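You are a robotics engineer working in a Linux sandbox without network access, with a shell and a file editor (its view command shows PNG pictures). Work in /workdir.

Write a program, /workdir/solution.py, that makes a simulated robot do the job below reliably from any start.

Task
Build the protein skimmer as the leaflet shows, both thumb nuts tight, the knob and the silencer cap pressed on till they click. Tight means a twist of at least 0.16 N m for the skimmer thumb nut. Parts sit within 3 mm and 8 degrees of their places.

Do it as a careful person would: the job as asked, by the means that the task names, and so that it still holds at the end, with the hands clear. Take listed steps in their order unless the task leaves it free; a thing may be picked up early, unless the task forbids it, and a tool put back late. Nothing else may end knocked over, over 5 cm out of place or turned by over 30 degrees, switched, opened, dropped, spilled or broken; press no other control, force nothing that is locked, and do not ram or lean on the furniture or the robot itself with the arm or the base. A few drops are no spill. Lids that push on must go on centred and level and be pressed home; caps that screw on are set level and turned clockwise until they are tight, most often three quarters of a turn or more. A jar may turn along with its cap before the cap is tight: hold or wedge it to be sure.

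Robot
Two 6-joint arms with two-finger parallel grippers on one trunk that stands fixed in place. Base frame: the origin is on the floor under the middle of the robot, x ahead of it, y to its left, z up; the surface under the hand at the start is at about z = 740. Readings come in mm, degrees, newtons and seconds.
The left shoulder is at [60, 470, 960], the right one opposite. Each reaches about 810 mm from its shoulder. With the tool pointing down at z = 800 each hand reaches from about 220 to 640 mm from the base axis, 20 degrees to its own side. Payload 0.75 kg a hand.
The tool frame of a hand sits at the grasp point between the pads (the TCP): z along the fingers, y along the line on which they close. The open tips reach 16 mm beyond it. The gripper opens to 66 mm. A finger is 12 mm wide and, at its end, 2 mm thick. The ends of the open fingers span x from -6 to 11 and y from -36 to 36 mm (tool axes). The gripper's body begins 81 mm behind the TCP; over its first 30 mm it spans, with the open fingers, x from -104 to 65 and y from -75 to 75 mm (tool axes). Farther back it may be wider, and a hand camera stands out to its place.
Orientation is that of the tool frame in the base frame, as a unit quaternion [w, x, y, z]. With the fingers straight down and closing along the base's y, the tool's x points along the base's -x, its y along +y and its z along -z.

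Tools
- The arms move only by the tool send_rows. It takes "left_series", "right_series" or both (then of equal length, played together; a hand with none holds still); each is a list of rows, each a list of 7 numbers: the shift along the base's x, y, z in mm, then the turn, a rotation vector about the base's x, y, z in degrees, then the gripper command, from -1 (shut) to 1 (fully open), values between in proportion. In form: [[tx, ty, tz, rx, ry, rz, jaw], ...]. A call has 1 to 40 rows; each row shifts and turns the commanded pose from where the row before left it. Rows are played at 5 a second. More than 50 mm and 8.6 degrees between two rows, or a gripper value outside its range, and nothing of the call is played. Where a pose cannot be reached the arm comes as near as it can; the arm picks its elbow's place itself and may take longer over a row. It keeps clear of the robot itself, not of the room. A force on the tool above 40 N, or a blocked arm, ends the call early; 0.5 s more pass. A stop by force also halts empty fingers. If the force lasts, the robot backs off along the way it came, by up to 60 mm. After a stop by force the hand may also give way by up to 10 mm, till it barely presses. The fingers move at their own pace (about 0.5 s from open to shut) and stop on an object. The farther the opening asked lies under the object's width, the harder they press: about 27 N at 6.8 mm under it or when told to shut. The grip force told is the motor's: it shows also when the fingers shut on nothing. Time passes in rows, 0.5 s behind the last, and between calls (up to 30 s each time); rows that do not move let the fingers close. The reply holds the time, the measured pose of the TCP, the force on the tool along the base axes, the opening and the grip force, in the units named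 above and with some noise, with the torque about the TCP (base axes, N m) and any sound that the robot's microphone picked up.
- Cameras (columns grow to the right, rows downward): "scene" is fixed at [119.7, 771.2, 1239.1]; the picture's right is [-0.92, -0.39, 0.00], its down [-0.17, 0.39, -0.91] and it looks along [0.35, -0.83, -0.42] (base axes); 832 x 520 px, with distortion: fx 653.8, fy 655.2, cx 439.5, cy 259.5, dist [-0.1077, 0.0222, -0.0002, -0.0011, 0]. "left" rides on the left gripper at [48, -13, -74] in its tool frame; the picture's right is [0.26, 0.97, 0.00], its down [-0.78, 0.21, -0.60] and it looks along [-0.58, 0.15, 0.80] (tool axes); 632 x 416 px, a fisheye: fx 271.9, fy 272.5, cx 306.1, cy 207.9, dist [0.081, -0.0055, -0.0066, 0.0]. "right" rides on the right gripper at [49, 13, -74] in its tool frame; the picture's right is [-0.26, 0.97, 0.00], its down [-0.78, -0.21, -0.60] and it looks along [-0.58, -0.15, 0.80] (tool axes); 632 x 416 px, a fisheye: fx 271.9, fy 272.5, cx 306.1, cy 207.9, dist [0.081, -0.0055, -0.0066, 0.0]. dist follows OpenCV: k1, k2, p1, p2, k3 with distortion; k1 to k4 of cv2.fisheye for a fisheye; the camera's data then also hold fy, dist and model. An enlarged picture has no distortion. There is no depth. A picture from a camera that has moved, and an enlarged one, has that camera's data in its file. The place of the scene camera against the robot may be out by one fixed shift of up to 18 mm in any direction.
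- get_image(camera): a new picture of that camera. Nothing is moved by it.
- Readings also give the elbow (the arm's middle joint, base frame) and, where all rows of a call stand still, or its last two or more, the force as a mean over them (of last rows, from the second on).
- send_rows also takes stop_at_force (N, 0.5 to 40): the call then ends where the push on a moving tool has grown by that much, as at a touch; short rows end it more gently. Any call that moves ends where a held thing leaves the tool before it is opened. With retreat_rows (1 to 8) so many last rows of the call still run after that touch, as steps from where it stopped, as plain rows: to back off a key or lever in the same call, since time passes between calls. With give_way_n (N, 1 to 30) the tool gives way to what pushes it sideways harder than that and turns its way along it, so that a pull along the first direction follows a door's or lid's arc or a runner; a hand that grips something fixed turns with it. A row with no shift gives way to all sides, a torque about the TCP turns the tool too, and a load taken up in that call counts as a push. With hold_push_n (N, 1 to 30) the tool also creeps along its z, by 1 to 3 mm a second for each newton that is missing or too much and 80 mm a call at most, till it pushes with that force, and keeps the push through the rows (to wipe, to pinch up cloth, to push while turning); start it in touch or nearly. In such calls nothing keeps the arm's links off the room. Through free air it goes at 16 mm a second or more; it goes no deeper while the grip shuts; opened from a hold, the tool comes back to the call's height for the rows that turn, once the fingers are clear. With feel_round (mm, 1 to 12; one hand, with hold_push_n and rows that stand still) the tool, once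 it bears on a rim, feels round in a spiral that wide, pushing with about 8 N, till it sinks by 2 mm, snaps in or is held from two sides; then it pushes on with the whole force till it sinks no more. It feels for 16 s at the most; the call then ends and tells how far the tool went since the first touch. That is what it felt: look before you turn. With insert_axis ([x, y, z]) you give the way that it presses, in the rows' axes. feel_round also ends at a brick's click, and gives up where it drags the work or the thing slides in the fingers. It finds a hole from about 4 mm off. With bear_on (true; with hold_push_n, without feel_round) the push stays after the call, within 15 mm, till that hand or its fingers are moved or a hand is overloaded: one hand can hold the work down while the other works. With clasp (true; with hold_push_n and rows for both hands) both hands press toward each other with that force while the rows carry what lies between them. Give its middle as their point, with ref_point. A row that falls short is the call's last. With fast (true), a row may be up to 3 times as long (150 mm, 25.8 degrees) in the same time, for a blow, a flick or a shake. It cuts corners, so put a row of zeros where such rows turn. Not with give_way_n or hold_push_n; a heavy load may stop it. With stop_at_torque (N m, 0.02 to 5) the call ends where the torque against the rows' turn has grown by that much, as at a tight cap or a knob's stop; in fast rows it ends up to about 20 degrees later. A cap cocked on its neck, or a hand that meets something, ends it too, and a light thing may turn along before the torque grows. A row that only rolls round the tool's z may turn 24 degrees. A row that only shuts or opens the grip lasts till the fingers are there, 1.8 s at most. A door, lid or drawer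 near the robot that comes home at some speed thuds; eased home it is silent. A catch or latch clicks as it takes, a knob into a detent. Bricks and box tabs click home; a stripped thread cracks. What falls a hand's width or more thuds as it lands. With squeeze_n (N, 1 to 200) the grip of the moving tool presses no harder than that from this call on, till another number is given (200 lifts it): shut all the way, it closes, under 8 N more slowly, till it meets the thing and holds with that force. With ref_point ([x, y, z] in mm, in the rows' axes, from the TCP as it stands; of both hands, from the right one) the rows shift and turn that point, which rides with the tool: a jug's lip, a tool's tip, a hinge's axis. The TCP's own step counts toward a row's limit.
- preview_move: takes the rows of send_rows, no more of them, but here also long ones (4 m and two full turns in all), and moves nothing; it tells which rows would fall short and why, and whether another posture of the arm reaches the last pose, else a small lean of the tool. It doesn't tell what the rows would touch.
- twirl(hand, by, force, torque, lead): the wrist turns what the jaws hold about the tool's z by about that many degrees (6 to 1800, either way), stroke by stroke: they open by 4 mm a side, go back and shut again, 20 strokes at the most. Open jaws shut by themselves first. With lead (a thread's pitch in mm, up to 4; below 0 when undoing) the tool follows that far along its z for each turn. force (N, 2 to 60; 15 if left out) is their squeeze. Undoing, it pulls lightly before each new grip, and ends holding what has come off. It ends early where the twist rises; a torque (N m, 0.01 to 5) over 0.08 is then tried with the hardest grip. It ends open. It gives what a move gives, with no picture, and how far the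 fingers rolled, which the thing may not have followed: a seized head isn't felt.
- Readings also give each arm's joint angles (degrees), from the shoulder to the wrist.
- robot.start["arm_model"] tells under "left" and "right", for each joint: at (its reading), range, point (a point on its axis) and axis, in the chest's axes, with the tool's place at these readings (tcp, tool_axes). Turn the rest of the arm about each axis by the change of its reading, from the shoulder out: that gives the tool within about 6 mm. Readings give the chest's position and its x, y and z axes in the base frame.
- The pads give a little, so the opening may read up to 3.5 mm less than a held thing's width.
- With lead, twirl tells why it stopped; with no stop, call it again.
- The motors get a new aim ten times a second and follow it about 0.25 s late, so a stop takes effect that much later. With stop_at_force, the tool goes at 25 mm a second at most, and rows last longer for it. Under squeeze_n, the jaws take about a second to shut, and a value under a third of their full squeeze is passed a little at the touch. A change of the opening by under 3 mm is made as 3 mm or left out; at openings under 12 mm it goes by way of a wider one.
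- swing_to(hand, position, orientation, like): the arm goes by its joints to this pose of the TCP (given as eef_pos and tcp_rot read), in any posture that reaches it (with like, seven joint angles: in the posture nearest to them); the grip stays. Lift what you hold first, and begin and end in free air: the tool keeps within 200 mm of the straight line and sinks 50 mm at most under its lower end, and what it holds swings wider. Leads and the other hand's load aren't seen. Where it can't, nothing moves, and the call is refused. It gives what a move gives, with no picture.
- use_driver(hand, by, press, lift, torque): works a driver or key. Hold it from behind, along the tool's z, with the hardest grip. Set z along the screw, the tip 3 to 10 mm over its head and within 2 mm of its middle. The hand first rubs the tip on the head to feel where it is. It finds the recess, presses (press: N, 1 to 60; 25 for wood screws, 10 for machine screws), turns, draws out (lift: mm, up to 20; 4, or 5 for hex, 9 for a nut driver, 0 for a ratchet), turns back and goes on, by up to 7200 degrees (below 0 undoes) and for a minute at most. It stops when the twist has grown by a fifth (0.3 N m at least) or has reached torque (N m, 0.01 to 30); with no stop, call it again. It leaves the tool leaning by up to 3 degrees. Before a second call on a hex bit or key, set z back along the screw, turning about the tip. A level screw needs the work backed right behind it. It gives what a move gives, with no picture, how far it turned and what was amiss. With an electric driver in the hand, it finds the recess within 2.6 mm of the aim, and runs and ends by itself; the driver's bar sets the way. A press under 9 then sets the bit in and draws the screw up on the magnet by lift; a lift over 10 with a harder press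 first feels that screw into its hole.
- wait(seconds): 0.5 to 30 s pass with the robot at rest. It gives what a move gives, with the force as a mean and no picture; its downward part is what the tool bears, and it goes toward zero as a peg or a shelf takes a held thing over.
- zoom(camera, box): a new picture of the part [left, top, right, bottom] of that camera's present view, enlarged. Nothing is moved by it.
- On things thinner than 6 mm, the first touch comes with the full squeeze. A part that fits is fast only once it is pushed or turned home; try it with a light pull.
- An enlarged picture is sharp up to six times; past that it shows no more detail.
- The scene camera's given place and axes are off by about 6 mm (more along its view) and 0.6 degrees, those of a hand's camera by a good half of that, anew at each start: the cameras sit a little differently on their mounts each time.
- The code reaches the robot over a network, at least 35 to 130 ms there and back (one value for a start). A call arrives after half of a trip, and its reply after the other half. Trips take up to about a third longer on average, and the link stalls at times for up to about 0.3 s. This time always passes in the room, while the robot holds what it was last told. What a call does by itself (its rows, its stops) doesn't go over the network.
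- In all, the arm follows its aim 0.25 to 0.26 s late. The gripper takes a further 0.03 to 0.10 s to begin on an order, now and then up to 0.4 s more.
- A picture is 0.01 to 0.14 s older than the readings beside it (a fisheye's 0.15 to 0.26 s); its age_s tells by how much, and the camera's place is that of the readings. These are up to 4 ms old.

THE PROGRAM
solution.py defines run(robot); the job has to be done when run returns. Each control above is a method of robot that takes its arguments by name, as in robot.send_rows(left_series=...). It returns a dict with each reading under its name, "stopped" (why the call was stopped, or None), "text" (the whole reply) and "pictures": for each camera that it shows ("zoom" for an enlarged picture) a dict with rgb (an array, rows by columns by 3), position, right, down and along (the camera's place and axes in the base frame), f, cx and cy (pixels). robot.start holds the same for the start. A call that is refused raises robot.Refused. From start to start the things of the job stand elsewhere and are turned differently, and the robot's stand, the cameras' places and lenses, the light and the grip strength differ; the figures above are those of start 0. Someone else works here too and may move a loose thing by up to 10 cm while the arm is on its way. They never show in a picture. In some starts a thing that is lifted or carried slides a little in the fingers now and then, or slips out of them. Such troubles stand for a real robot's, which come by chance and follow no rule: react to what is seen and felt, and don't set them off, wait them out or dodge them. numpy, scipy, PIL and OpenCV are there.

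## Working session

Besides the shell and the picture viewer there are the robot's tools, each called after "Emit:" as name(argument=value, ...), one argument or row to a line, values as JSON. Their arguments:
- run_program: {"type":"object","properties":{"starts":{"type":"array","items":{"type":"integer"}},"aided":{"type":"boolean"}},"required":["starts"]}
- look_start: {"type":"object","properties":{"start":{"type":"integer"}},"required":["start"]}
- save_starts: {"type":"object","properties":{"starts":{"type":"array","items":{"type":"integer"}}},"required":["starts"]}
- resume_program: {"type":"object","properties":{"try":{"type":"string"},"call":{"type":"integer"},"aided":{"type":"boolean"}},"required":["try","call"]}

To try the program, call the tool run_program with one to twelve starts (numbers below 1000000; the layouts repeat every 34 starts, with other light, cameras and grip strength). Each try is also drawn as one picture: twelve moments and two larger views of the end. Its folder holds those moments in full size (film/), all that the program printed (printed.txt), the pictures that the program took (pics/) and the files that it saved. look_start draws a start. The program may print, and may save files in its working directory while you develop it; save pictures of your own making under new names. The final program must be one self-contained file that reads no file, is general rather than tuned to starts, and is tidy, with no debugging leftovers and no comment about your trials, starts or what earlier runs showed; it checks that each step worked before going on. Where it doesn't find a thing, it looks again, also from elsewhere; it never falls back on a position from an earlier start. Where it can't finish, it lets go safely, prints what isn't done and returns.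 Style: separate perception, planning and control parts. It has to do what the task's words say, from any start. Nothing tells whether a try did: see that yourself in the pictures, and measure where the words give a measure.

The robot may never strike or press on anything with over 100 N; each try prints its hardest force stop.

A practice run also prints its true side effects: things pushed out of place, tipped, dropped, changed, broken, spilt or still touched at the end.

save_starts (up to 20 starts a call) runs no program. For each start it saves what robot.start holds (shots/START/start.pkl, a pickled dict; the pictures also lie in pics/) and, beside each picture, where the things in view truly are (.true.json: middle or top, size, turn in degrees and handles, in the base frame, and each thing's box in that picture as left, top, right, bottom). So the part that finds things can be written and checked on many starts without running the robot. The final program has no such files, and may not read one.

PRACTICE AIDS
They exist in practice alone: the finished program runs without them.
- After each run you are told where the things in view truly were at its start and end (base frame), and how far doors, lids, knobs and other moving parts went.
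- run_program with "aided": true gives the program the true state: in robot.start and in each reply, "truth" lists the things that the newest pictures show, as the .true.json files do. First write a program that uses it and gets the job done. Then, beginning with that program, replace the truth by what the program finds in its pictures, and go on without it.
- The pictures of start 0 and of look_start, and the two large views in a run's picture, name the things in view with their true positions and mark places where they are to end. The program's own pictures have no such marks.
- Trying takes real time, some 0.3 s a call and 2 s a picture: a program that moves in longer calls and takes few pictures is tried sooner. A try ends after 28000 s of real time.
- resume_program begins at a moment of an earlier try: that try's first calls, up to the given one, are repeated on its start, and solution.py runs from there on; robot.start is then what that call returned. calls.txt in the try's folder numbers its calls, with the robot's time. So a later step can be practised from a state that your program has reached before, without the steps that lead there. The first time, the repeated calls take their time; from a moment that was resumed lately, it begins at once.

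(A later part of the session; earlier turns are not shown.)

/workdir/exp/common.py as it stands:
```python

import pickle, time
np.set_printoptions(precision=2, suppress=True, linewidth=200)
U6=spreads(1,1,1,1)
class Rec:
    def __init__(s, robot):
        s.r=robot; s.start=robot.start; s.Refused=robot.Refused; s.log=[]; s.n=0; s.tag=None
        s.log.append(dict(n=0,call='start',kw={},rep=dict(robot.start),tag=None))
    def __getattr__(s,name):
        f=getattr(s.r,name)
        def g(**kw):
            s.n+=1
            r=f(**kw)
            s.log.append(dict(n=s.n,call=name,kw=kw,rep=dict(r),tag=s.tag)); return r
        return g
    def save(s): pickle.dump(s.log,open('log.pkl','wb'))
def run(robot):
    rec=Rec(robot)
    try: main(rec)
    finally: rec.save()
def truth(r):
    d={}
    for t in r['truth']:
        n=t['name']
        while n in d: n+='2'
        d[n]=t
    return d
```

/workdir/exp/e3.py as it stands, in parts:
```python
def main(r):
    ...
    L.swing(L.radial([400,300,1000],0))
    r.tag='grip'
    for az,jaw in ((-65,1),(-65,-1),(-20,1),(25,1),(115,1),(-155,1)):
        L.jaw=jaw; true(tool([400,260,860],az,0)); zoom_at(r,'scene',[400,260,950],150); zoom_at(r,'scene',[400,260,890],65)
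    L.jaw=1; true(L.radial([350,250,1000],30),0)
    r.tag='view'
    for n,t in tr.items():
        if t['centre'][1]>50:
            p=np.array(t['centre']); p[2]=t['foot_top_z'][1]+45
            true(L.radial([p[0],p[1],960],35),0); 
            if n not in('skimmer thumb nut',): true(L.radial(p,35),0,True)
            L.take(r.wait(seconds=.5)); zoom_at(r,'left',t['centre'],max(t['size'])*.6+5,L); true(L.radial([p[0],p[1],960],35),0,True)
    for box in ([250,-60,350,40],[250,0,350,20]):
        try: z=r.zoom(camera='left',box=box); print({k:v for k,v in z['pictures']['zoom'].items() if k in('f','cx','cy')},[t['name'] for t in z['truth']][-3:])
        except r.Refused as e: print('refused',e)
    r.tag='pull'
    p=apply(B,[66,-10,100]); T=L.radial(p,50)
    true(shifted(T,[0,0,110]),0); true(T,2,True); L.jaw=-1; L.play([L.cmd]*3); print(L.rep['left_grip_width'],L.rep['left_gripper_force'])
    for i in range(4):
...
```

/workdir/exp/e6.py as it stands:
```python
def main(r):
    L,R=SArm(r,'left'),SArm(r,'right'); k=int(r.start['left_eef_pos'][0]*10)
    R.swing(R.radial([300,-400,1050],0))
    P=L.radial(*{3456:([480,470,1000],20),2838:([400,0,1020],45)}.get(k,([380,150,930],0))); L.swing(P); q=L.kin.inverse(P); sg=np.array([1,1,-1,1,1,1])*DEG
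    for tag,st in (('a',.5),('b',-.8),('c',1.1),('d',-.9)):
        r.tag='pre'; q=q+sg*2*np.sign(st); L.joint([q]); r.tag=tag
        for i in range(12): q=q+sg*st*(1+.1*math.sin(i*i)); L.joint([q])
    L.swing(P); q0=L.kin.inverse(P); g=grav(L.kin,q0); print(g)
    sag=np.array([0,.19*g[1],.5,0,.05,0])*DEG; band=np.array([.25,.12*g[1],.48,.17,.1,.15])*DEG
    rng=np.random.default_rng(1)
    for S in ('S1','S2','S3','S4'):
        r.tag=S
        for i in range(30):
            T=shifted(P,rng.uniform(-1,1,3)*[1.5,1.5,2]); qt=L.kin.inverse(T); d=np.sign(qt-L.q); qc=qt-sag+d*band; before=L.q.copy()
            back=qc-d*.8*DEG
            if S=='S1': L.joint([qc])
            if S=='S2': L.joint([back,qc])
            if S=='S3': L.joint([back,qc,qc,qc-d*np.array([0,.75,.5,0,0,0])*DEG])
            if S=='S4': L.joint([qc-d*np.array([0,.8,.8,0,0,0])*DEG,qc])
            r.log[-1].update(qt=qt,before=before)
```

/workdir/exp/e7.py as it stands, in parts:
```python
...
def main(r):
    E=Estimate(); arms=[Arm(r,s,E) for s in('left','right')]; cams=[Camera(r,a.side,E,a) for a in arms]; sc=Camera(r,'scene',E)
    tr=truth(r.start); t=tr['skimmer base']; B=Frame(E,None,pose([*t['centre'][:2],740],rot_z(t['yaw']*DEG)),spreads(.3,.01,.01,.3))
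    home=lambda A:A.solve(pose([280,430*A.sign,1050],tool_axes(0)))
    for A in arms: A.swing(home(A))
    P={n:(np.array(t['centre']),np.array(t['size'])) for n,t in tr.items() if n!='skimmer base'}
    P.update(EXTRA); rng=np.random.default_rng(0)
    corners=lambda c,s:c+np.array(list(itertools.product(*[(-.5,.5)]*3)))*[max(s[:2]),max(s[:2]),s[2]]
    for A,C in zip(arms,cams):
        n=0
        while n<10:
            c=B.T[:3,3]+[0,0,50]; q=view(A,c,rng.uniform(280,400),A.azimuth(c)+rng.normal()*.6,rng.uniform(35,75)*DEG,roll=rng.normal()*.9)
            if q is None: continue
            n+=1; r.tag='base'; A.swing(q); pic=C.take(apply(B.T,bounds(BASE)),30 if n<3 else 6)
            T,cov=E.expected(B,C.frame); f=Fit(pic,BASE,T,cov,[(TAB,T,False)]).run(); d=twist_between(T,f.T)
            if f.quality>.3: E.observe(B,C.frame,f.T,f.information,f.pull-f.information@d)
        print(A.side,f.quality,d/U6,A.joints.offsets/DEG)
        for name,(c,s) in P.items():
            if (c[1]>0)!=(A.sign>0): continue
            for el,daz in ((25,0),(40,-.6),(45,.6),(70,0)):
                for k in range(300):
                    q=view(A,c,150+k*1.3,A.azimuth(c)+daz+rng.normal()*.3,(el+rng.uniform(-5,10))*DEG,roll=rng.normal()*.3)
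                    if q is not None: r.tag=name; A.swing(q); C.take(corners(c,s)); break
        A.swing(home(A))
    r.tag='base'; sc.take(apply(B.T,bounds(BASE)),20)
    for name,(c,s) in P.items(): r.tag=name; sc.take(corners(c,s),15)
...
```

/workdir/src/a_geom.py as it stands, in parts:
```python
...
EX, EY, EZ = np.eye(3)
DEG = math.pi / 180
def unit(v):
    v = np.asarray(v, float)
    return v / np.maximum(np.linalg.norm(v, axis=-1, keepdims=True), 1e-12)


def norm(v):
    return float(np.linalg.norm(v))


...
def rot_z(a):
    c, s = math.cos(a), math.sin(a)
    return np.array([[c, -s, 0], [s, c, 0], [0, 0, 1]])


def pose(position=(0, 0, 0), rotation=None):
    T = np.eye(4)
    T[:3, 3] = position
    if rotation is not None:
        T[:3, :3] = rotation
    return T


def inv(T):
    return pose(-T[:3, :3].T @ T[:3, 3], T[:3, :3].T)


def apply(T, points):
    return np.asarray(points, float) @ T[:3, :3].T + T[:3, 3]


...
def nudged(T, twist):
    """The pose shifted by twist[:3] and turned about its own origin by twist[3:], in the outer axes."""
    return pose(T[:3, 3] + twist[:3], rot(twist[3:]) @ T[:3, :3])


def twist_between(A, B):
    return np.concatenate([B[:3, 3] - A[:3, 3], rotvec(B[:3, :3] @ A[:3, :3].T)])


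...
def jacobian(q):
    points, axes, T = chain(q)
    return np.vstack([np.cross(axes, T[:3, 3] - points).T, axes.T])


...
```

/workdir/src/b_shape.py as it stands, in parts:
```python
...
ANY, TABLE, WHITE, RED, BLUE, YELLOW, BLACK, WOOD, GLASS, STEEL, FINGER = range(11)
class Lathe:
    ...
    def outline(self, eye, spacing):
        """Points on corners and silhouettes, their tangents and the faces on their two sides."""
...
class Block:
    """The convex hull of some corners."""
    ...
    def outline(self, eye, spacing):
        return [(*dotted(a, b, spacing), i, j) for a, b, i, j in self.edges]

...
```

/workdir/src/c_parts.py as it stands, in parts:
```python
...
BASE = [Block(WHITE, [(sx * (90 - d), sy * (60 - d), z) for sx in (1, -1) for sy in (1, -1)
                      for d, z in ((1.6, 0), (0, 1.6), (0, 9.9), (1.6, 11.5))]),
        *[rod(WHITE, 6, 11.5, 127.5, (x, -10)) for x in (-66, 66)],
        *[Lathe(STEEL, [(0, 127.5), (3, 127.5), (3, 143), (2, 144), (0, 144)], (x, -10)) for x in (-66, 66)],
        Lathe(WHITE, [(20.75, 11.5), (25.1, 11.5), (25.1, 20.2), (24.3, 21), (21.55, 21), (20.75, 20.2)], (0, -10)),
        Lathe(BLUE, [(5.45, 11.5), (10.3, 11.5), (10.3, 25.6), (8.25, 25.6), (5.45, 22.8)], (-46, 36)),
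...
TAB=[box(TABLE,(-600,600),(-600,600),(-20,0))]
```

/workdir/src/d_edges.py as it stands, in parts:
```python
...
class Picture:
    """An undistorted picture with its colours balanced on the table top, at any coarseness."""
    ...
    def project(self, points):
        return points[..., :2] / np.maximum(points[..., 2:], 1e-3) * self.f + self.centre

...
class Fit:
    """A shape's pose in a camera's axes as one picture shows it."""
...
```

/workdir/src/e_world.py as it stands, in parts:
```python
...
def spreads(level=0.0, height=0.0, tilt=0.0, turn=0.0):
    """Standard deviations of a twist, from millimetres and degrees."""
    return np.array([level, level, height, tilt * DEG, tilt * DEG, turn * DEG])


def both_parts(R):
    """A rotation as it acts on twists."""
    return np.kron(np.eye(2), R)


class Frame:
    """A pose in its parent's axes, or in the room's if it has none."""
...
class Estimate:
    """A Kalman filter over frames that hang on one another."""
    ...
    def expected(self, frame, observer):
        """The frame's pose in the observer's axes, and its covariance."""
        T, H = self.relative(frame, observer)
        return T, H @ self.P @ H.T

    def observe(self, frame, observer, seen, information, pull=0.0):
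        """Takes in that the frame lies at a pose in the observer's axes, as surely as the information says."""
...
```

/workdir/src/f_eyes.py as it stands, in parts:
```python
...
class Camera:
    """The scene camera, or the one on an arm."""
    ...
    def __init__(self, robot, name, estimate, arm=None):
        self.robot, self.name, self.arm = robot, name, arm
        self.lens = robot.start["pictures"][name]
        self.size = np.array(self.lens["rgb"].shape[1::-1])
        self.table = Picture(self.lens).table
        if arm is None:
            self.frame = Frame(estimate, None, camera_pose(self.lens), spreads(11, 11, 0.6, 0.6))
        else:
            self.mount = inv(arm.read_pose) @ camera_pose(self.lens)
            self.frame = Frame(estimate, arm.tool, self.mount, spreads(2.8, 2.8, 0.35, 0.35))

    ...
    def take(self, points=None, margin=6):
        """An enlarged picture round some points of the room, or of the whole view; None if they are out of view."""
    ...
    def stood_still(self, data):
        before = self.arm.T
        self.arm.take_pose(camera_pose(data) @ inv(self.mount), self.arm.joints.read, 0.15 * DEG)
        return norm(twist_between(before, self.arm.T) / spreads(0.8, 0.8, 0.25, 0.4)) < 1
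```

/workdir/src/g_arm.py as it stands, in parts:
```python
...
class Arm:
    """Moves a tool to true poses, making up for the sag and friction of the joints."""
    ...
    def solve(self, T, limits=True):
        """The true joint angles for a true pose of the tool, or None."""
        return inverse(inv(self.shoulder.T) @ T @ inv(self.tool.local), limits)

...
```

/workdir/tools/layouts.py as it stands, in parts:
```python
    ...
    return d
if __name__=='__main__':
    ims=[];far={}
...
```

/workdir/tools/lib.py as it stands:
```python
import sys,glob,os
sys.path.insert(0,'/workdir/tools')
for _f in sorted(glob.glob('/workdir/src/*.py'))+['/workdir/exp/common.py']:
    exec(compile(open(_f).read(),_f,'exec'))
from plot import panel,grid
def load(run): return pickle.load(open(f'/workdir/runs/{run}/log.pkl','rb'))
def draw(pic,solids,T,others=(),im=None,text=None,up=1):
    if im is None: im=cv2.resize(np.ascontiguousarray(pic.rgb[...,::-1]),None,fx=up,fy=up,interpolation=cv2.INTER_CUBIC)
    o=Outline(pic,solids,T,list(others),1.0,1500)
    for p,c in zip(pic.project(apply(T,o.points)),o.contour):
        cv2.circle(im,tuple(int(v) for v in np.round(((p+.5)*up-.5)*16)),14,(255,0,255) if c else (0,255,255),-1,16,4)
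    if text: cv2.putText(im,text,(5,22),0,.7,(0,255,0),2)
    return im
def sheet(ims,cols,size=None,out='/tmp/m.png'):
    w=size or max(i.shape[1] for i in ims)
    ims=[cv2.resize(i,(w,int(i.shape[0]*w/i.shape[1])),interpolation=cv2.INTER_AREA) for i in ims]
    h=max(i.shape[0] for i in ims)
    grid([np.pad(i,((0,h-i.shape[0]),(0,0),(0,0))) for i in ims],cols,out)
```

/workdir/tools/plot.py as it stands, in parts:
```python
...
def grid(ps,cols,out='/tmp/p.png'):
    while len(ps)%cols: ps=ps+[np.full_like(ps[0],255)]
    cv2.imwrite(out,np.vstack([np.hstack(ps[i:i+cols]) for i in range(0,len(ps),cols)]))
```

```bash
cd /workdir; cat > tools/replay.py <<'E'
from lib import *
def replay(run,basetag=('base','pose')):
    "calibrates on the base views; gives every zoom with its true camera pose"
    L=load(run); st=dict(L[0]['rep'])
    if 'pictures' not in st: st['pictures']=pickle.load(open('/workdir/shots/%s/start.pkl'%run.split('start')[1],'rb'))['pictures']
    r=type('R',(),dict(start=st)); E=Estimate(); arms={s:Arm(r,s,E) for s in('left','right')}
    cams={s:Camera(r,s,E,arms.get(s)) for s in('left','right','scene')}
    t=truth(st)['skimmer base']; B=Frame(E,None,pose([*t['centre'][:2],740],rot_z(t['yaw']*DEG)),spreads(.3,.01,.01,.3)); out=[]
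    for ps in (0,1):
        for e in L[1:]:
            if e['call']!='zoom':
                if 'left_eef_pos' in e['rep']:
                    for a in arms.values(): a.take(e['rep'])
                continue
            C=cams[e['kw']['camera']]; d=e['rep']['pictures']['zoom']
            if C.arm and not C.stood_still(d): continue
            if ps==0 and e['tag'] in basetag:
                T,cov=E.expected(B,C.frame); f=Fit(Picture(d,C.table),BASE,T,cov,[(TAB,T,False)]).run(); dd=twist_between(T,f.T)
                if f.quality>.3: E.observe(B,C.frame,f.T,f.information,f.pull-f.information@dd)
            if ps==1: out.append(dict(tag=e['tag'],cam=C.name,data=d,table=C.table,C=C.frame.T,mount=C.frame.local,width=C.arm.width if C.arm else None))
    return out,truth(st)
if __name__=='__main__':
    V,tr=replay('010_start3'); pickle.dump((V,tr),open('/workdir/tools/views.pkl','wb'))
    F=[]
    for run in('005_start0','005_start3','005_start12'): F+=[v for v in replay(run)[0] if v['tag']=='fingers']
    pickle.dump(F,open('/workdir/tools/fingers.pkl','wb'))
    import collections; print(collections.Counter(v['tag'] for v in V))
E
cd tools; python3 replay.py; cat > prof.py <<'E'
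from lib import *
V,tr=pickle.load(open('/workdir/tools/views.pkl','rb'))
POS={n:np.array([*t['centre'][:2],t['foot_top_z'][0]]) for n,t in tr.items()}; POS.update(cap=np.array([383,-465,740.]),knob=np.array([520,-363,740.]))
def section(v,p,R,H,size=440,z0=-12):
    "the picture projected on the vertical plane through the axis, with a mm grid"
    pic=Picture(v['data'],v['table']); C=v['C']; side=unit(np.cross(p-C[:3,3],EZ)); s=size/max(2*R,H-z0)
    u,w=np.meshgrid((np.arange(size)-size/2)/s,z0+(size-np.arange(size))/s)
    px=pic.project(apply(inv(C),p+u[...,None]*side+w[...,None]*EZ)).astype(np.float32)
    im=cv2.remap(np.ascontiguousarray(pic.rgb[...,::-1]),px,None,cv2.INTER_CUBIC); im=(255*(im/255)**.7).astype(np.uint8); g=im.copy()
    for k in range(-200,201,5):
        x=int(round(size/2+k*s)); y=int(round(size-(k-z0)*s)); c=(0,255,255) if k%10==0 else (255,255,0)
        cv2.line(g,(x,0),(x,size),c); cv2.line(g,(0,y),(size,y),c)
        if k%10==0: cv2.putText(im,str(k),(x+2,size-3),0,.4,(0,0,0)); cv2.putText(im,str(k),(0,y-2),0,.4,(0,0,0))
    el=math.asin(unit(C[:3,3]-p)[2])/DEG; cv2.putText(im,'%s %d'%(v['tag'],el),(30,14),0,.5,(0,0,255))
    return cv2.addWeighted(im,.8,g,.2,0)
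if __name__=='__main__':
    ims=[]
    for n,R,H in (('skimmer pump',25,66),('air silencer',22,50),('cup lid',35,40),('skimmer thumb nut',16,28),('cap',24,40),('knob',18,30),('silencer foam',15,42),('collection cup',35,80)):
        vs=sorted([v for v in V if v['tag']==n and v['cam']!='scene'],key=lambda v:unit(v['C'][:3,3]-POS[n])[2])
        ims+=[section(vs[0],POS[n],R,H,380,-R*.8),section([v for v in V if v['tag']==n][-1],POS[n],R,H,380,-R*.8)]
    grid(ims,4)
E
python3 prof.py
```

```text
Counter({'base': 21, 'large seal': 5, 'bubble plate': 5, 'body tube': 5, 'cone plate': 5, 'small seal': 5, 'skimmer thumb nut': 5, 'skimmer pump': 5, 'outlet pipe': 5, 'air pipe': 5, 'air silencer': 5, 'silencer foam': 5, 'neck tube': 5, 'collection cup': 5, 'cup lid': 5, 'skimmer thumb nut2': 5, 'cap': 5, 'knob': 5})
```

View /tmp/p.png

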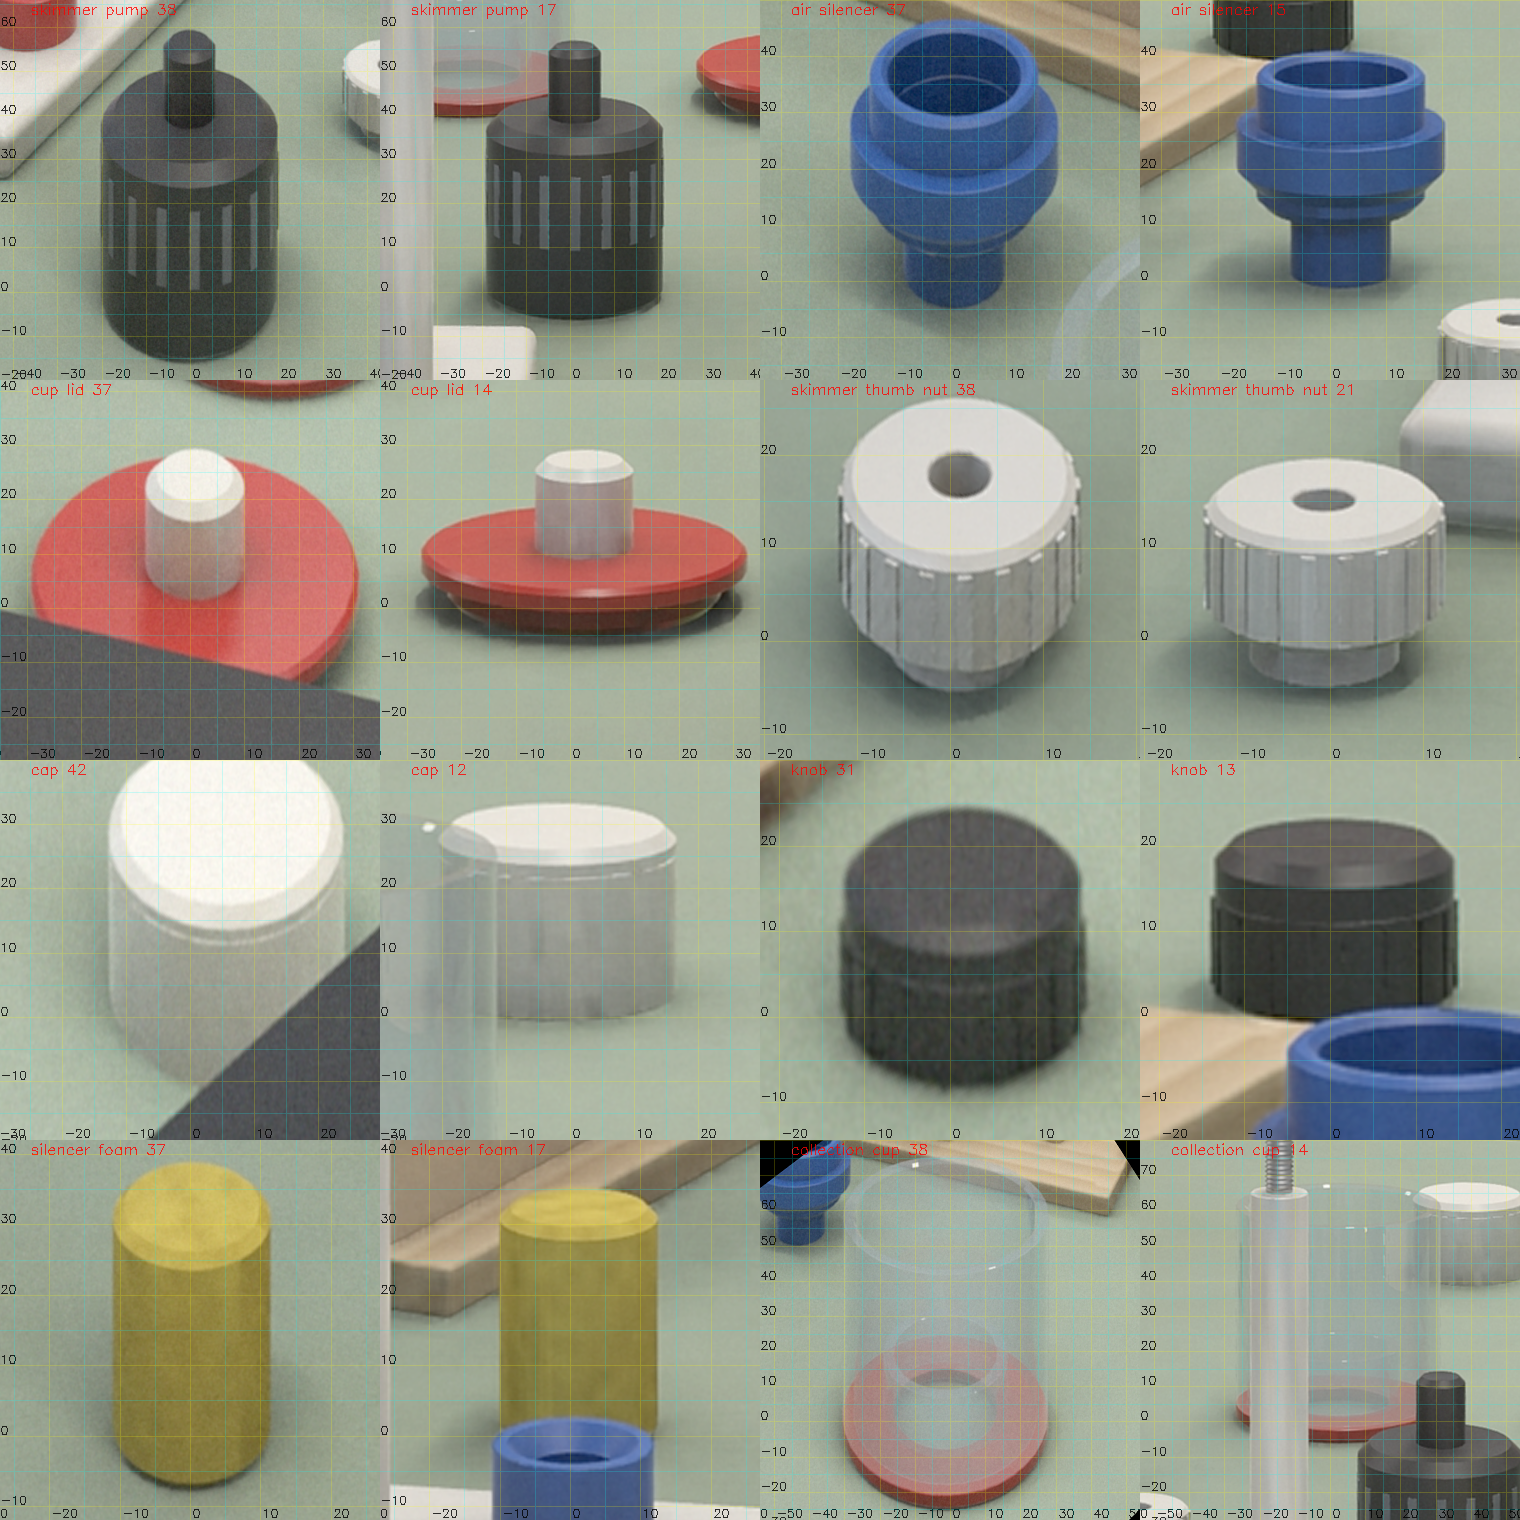

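```bash
cd /workdir/tools
cat > /tmp/a.py <<'E'
import sys; sys.path.insert(0,'/workdir/tools')
from prof import *
def plan(v,p,yaw,R,size=380,step=10):
    pic=Picture(v['data'],v['table']); C=v['C']; s=size/(2*R); A=rot_z(yaw*DEG)
    u,w=np.meshgrid((np.arange(size)-size/2)/s,(size/2-np.arange(size))/s)
    px=pic.project(apply(inv(C),p+u[...,None]*A[:,0]+w[...,None]*A[:,1])).astype(np.float32)
    im=cv2.remap(np.ascontiguousarray(pic.rgb[...,::-1]),px,None,cv2.INTER_CUBIC); im=(255*(im/255)**.7).astype(np.uint8); g=im.copy()
    for k in range(-300,301,step):
        x=int(round(size/2+k*s)); y=int(round(size/2-k*s)); c=(0,255,255) if k%(2*step)==0 else (255,255,0)
        cv2.line(g,(x,0),(x,size),c); cv2.line(g,(0,y),(size,y),c)
        if k%(2*step)==0: cv2.putText(im,str(k),(x-8,size-3),0,.35,(0,0,0)); cv2.putText(im,str(k),(0,y+3),0,.35,(0,0,0))
    return cv2.addWeighted(im,.8,g,.2,0)
ims=[]
el=lambda n:sorted([v for v in V if v['tag']==n and v['cam']!='scene'],key=lambda v:unit(v['C'][:3,3]-POS[n])[2])
sc=lambda n:[v for v in V if v['tag']==n][-1]
ims+=[section(sc('cone plate'),POS['cone plate']+rot_z(169*DEG)@[0,-13,0],38,62,380),plan(el('cone plate')[-1],POS['cone plate']+[0,0,8],169,90)]
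ims+=[section(el('neck tube')[0],POS['neck tube'],20,76,380),section(sc('outlet pipe'),POS['outlet pipe'],20,160,380,-20)]
ims+=[section(sc('body tube'),POS['body tube'],35,125,380,-20),section(sc('bubble plate'),POS['bubble plate'],27,30,380,-20)]
F=pickle.load(open('fingers.pkl','rb'))
ims+=[plan(F[6],POS['large seal']*.5+POS['small seal']*.5-[0,0,9],-80,110),plan(F[11],POS['air pipe'],-96,110)]
ims+=[section(el('large seal')[0],POS['large seal'],45,35,380,-45),plan(el('large seal')[-1],POS['large seal'],-80,45,step=5),plan(el('small seal')[-1],POS['small seal'],-80,45,step=5),plan(el('air pipe')[-1],POS['air pipe']+[0,0,40],-96,110)]
grid(ims,4)
E
python3 /tmp/a.py; sed -n '/^def plan/,/addWeighted/p' /tmp/a.py > /tmp/plan.txt; python3 - <<'E'
s=open('/workdir/tools/prof.py').read(); s=s.replace("if __name__",open('/tmp/plan.txt').read()+"if __name__"); open('/workdir/tools/prof.py','w').write(s)
E
```

```text
(no output)
```

View /tmp/p.png

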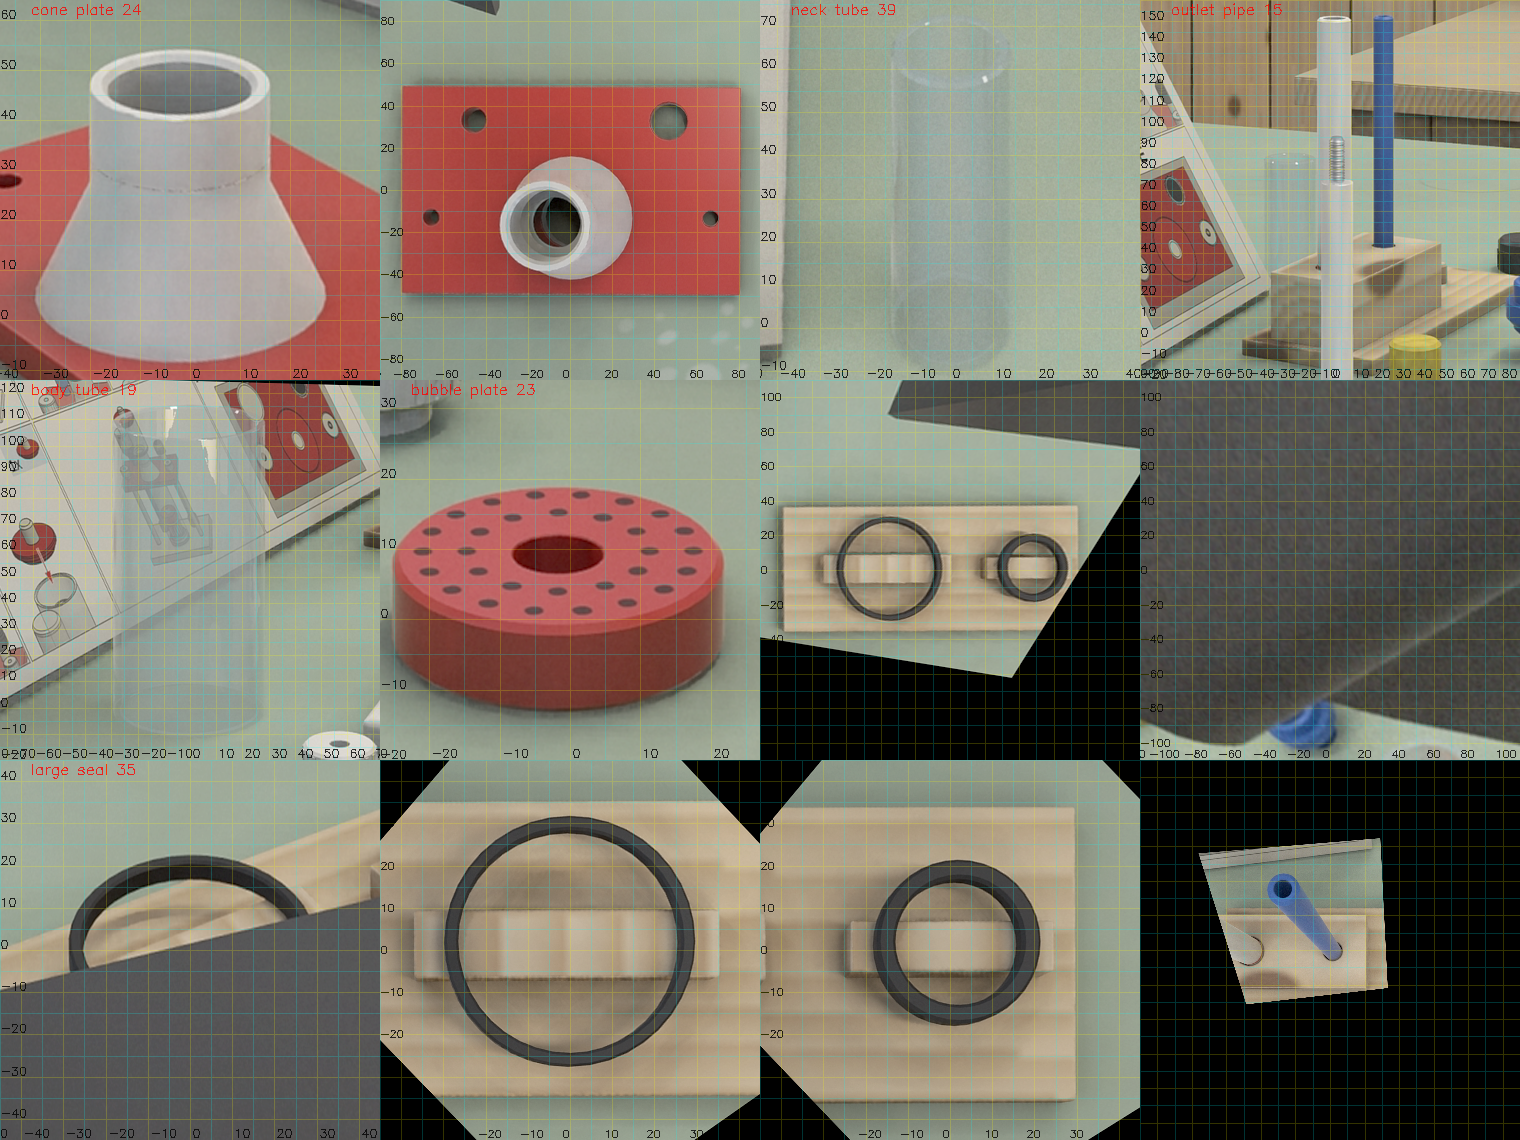

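```bash
cd /workdir/tools; rm cal.py params0.py; cat > bundle.py <<'E'
from prof import *
from scipy.spatial import cKDTree
def all_points(pic,solids,T,ref=None):
    eye=inv(T)[:3,3]; out=[]
    for k,s in enumerate(solids):
        if s.outlined:
            r=(ref or solids)[k]; reach=max(norm(eye-np.clip(eye,r.low,r.high)),40.)
            for pts,tg,f0,f1 in s.outline(eye,5*reach/pic.f): out.append(np.c_[pts,np.tile([k*1e3,f0*1e3,f1*1e3],(len(pts),1))])
    return np.vstack(out)
def bundle(name,make,P,views,W,wsd=spreads(2,.02,.01,1),fixed=(),iters=4,sig=2.,vsd=spreads(.4,.4,.1,.1),start=1.5):
    "views: dict(pic,C,args,others); W: pose of the shape in the room"
    P=dict(P); P0=dict(P); free=[k for k in P if k not in fixed]; W0=W; n=len(free)
    for it in range(iters):
        pr=np.r_[np.full(n,sig),wsd+1e-6]**-2.; H=np.diag(pr); g=pr*np.r_[[P0[k]-P[k] for k in free],twist_between(W,W0)]; Q=[]
        for v in views:
            pic=v['pic']; mk=lambda p:make(p,*v.get('args',())); S=mk(P); Ci=inv(v['C']); G=Ci@W; sd=vsd*(3 if v['cam']=='scene' else 1)
            f=Fit(pic,S,G,np.diag((sd+(spreads(start,start) if it==0 else 0))**2),v['others']).run(); v['T']=f.T; v['S']=S; Q.append(f.quality)
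            if f.quality<.15: continue
            o,T,res,w=f.matches; J=o.jacobian(pic,T); res=res+J@twist_between(G,T); key=np.c_[o.points,o.solid*1e3,o.faces*1e3]; K=[]
            for k in free:
                A=all_points(pic,mk({**P,k:P[k]+1e-4}),T,S); d,i=cKDTree(A).query(key)
                K.append(np.where(d<2e-3,(((A[i,:3]-o.points)@T[:3,:3].T)*J[:,:3]).sum(1)/1e-4,0))
            K=np.c_[np.array(K).T,J@both_parts(Ci[:3,:3])]; w=w/(.35**2+(.08*np.linalg.norm(J[:,:3],axis=1))**2)/5
            Hp=np.linalg.inv(J.T@(w[:,None]*J)+np.diag(sd**-2.)); B=K.T@(w[:,None]*J)
            H+=K.T@(w[:,None]*K)-B@Hp@B.T; g+=K.T@(w*res)-B@Hp@(J.T@(w*res))
        d=np.linalg.solve(H,g); sd=np.sqrt(np.diag(np.linalg.inv(H))); W=nudged(W,d[n:])
        for k,x in zip(free,d): P[k]+=x
    print(name,'q',np.round(Q[:6],2),' '.join('%s=%.2f%s'%(k,P[k],'(%.1f)'%s if s>.25 else '') for k,s in zip(free,sd)),'last',np.abs(d).max().round(2),'W',(twist_between(W0,W)/U6)[[0,1,2,5]])
    return P,W
def show(v): return draw(v['pic'],v['S'],v['T'],[o[:2] for o in v['others']])
E
cat > /tmp/a.py <<'E'
import sys; sys.path.insert(0,'/workdir/tools')
from bundle import *
F=pickle.load(open('fingers.pkl','rb'))
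def fing(p,w):
    g=type('P',(),p); S=[]
    for s in(1,-1):
        S.append(Block(FINGER,[(x,s*(w/2+y),z) for xs,ys,z in(((g.x0,g.x1),(g.y0,g.y1),g.zt),((g.X0,g.X1),(g.Y0,g.Y1),-34)) for x in xs for y in ys]))
        S.append(Block(FINGER,[(x,s*(w/2+y),z) for xs,ys,z in(((-28,15),(4,24),-29),((-33,26),(5,29),-39),((-38,30),(6,31),-47),((-38,28),(7,31),-58)) for x in xs for y in ys],False))
    return S
vs=[dict(pic=Picture(v['data'],v['table']),C=v['mount'],cam=v['cam'],args=(v['width'],),others=[]) for v in F]
P,W=bundle('finger',fing,dict(x0=-6,x1=6,y0=0,y1=2,zt=16,X0=-31,X1=17,Y0=6,Y1=25),vs,np.eye(4),wsd=spreads(),iters=7,sig=4,vsd=spreads(.3,.3,.1,.3),start=.3)
print([ (twist_between(inv(v['C']),v['T'])/U6).round(1).tolist() for v in vs[:6]])
sheet([show(v) for v in vs[6:12]],3,480)
E
python3 /tmp/a.py
```

```text
finger q [0.92 0.91 0.73 0.9  0.9  0.72] x0=-1.44 x1=8.57 y0=0.05 y1=1.69 zt=15.59 X0=-19.27 X1=18.14 Y0=4.95 Y1=24.11 last 0.12 W [ 0.  0. -0.  0.]
[[0.1, -0.8, -0.1, 0.0, 0.0, -0.1], [0.1, -0.7, -0.1, -0.0, 0.1, -0.1], [0.2, -0.0, -0.0, 0.0, -0.0, -0.2], [0.6, 0.3, -0.3, -0.0, -0.0, -0.1], [0.7, 0.3, -0.1, -0.0, -0.1, -0.1], [0.6, 0.9, 0.2, -0.0, 0.0, 0.0]]
```

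View /tmp/m.png

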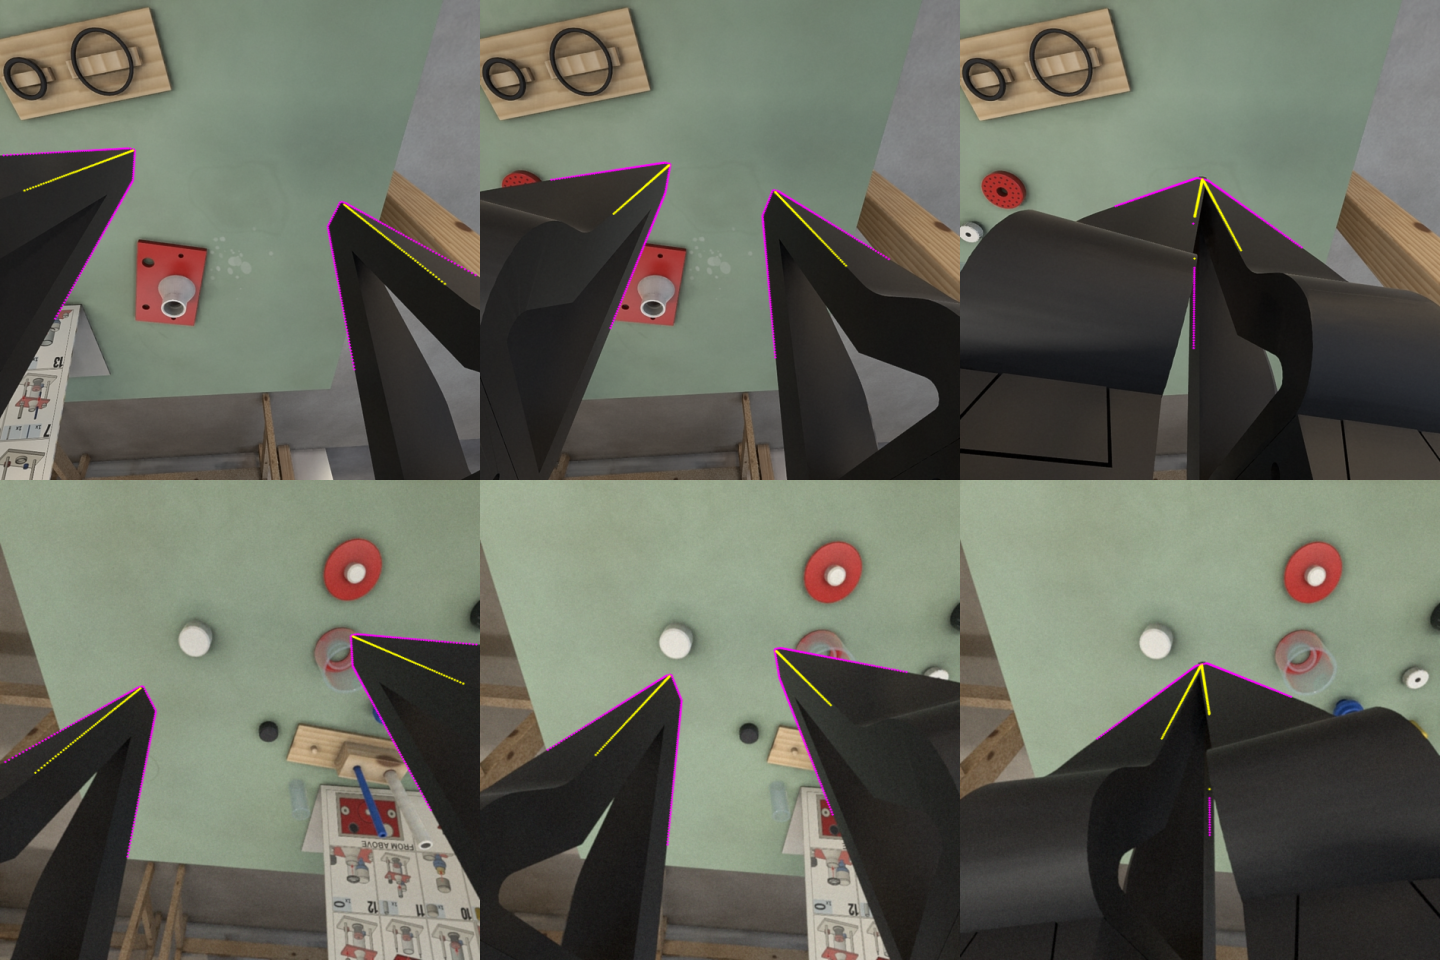

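```bash
cd /workdir/tools; python3 - <<'E'
s=open('replay.py').read()
s=s.replace("def replay(run,basetag=('base','pose')):","def replay(run,basetag=('base','pose'),then=None):").replace("for e in L[1:]:","for e in (load(then) if then and ps else L)[1:]:")
open('replay.py','w').write(s)
E
cat > /tmp/a.py <<'E'
import sys; sys.path.insert(0,'/workdir/tools')
from replay import *
import prof
if not os.path.exists('/tmp/g.pkl'): pickle.dump([v for v in replay('010_start3',then='006_start3')[0] if v['tag'] in('grip','view')],open('/tmp/g.pkl','wb'))
G=[v for v in pickle.load(open('/tmp/g.pkl','rb')) if v['tag']=='grip']
p=np.array([404,256,863.])
grid([prof.section(G[k],p,125,235,760,-25) for k in (0,6)],2)
E
python3 /tmp/a.py
```

```text
(no output)
```

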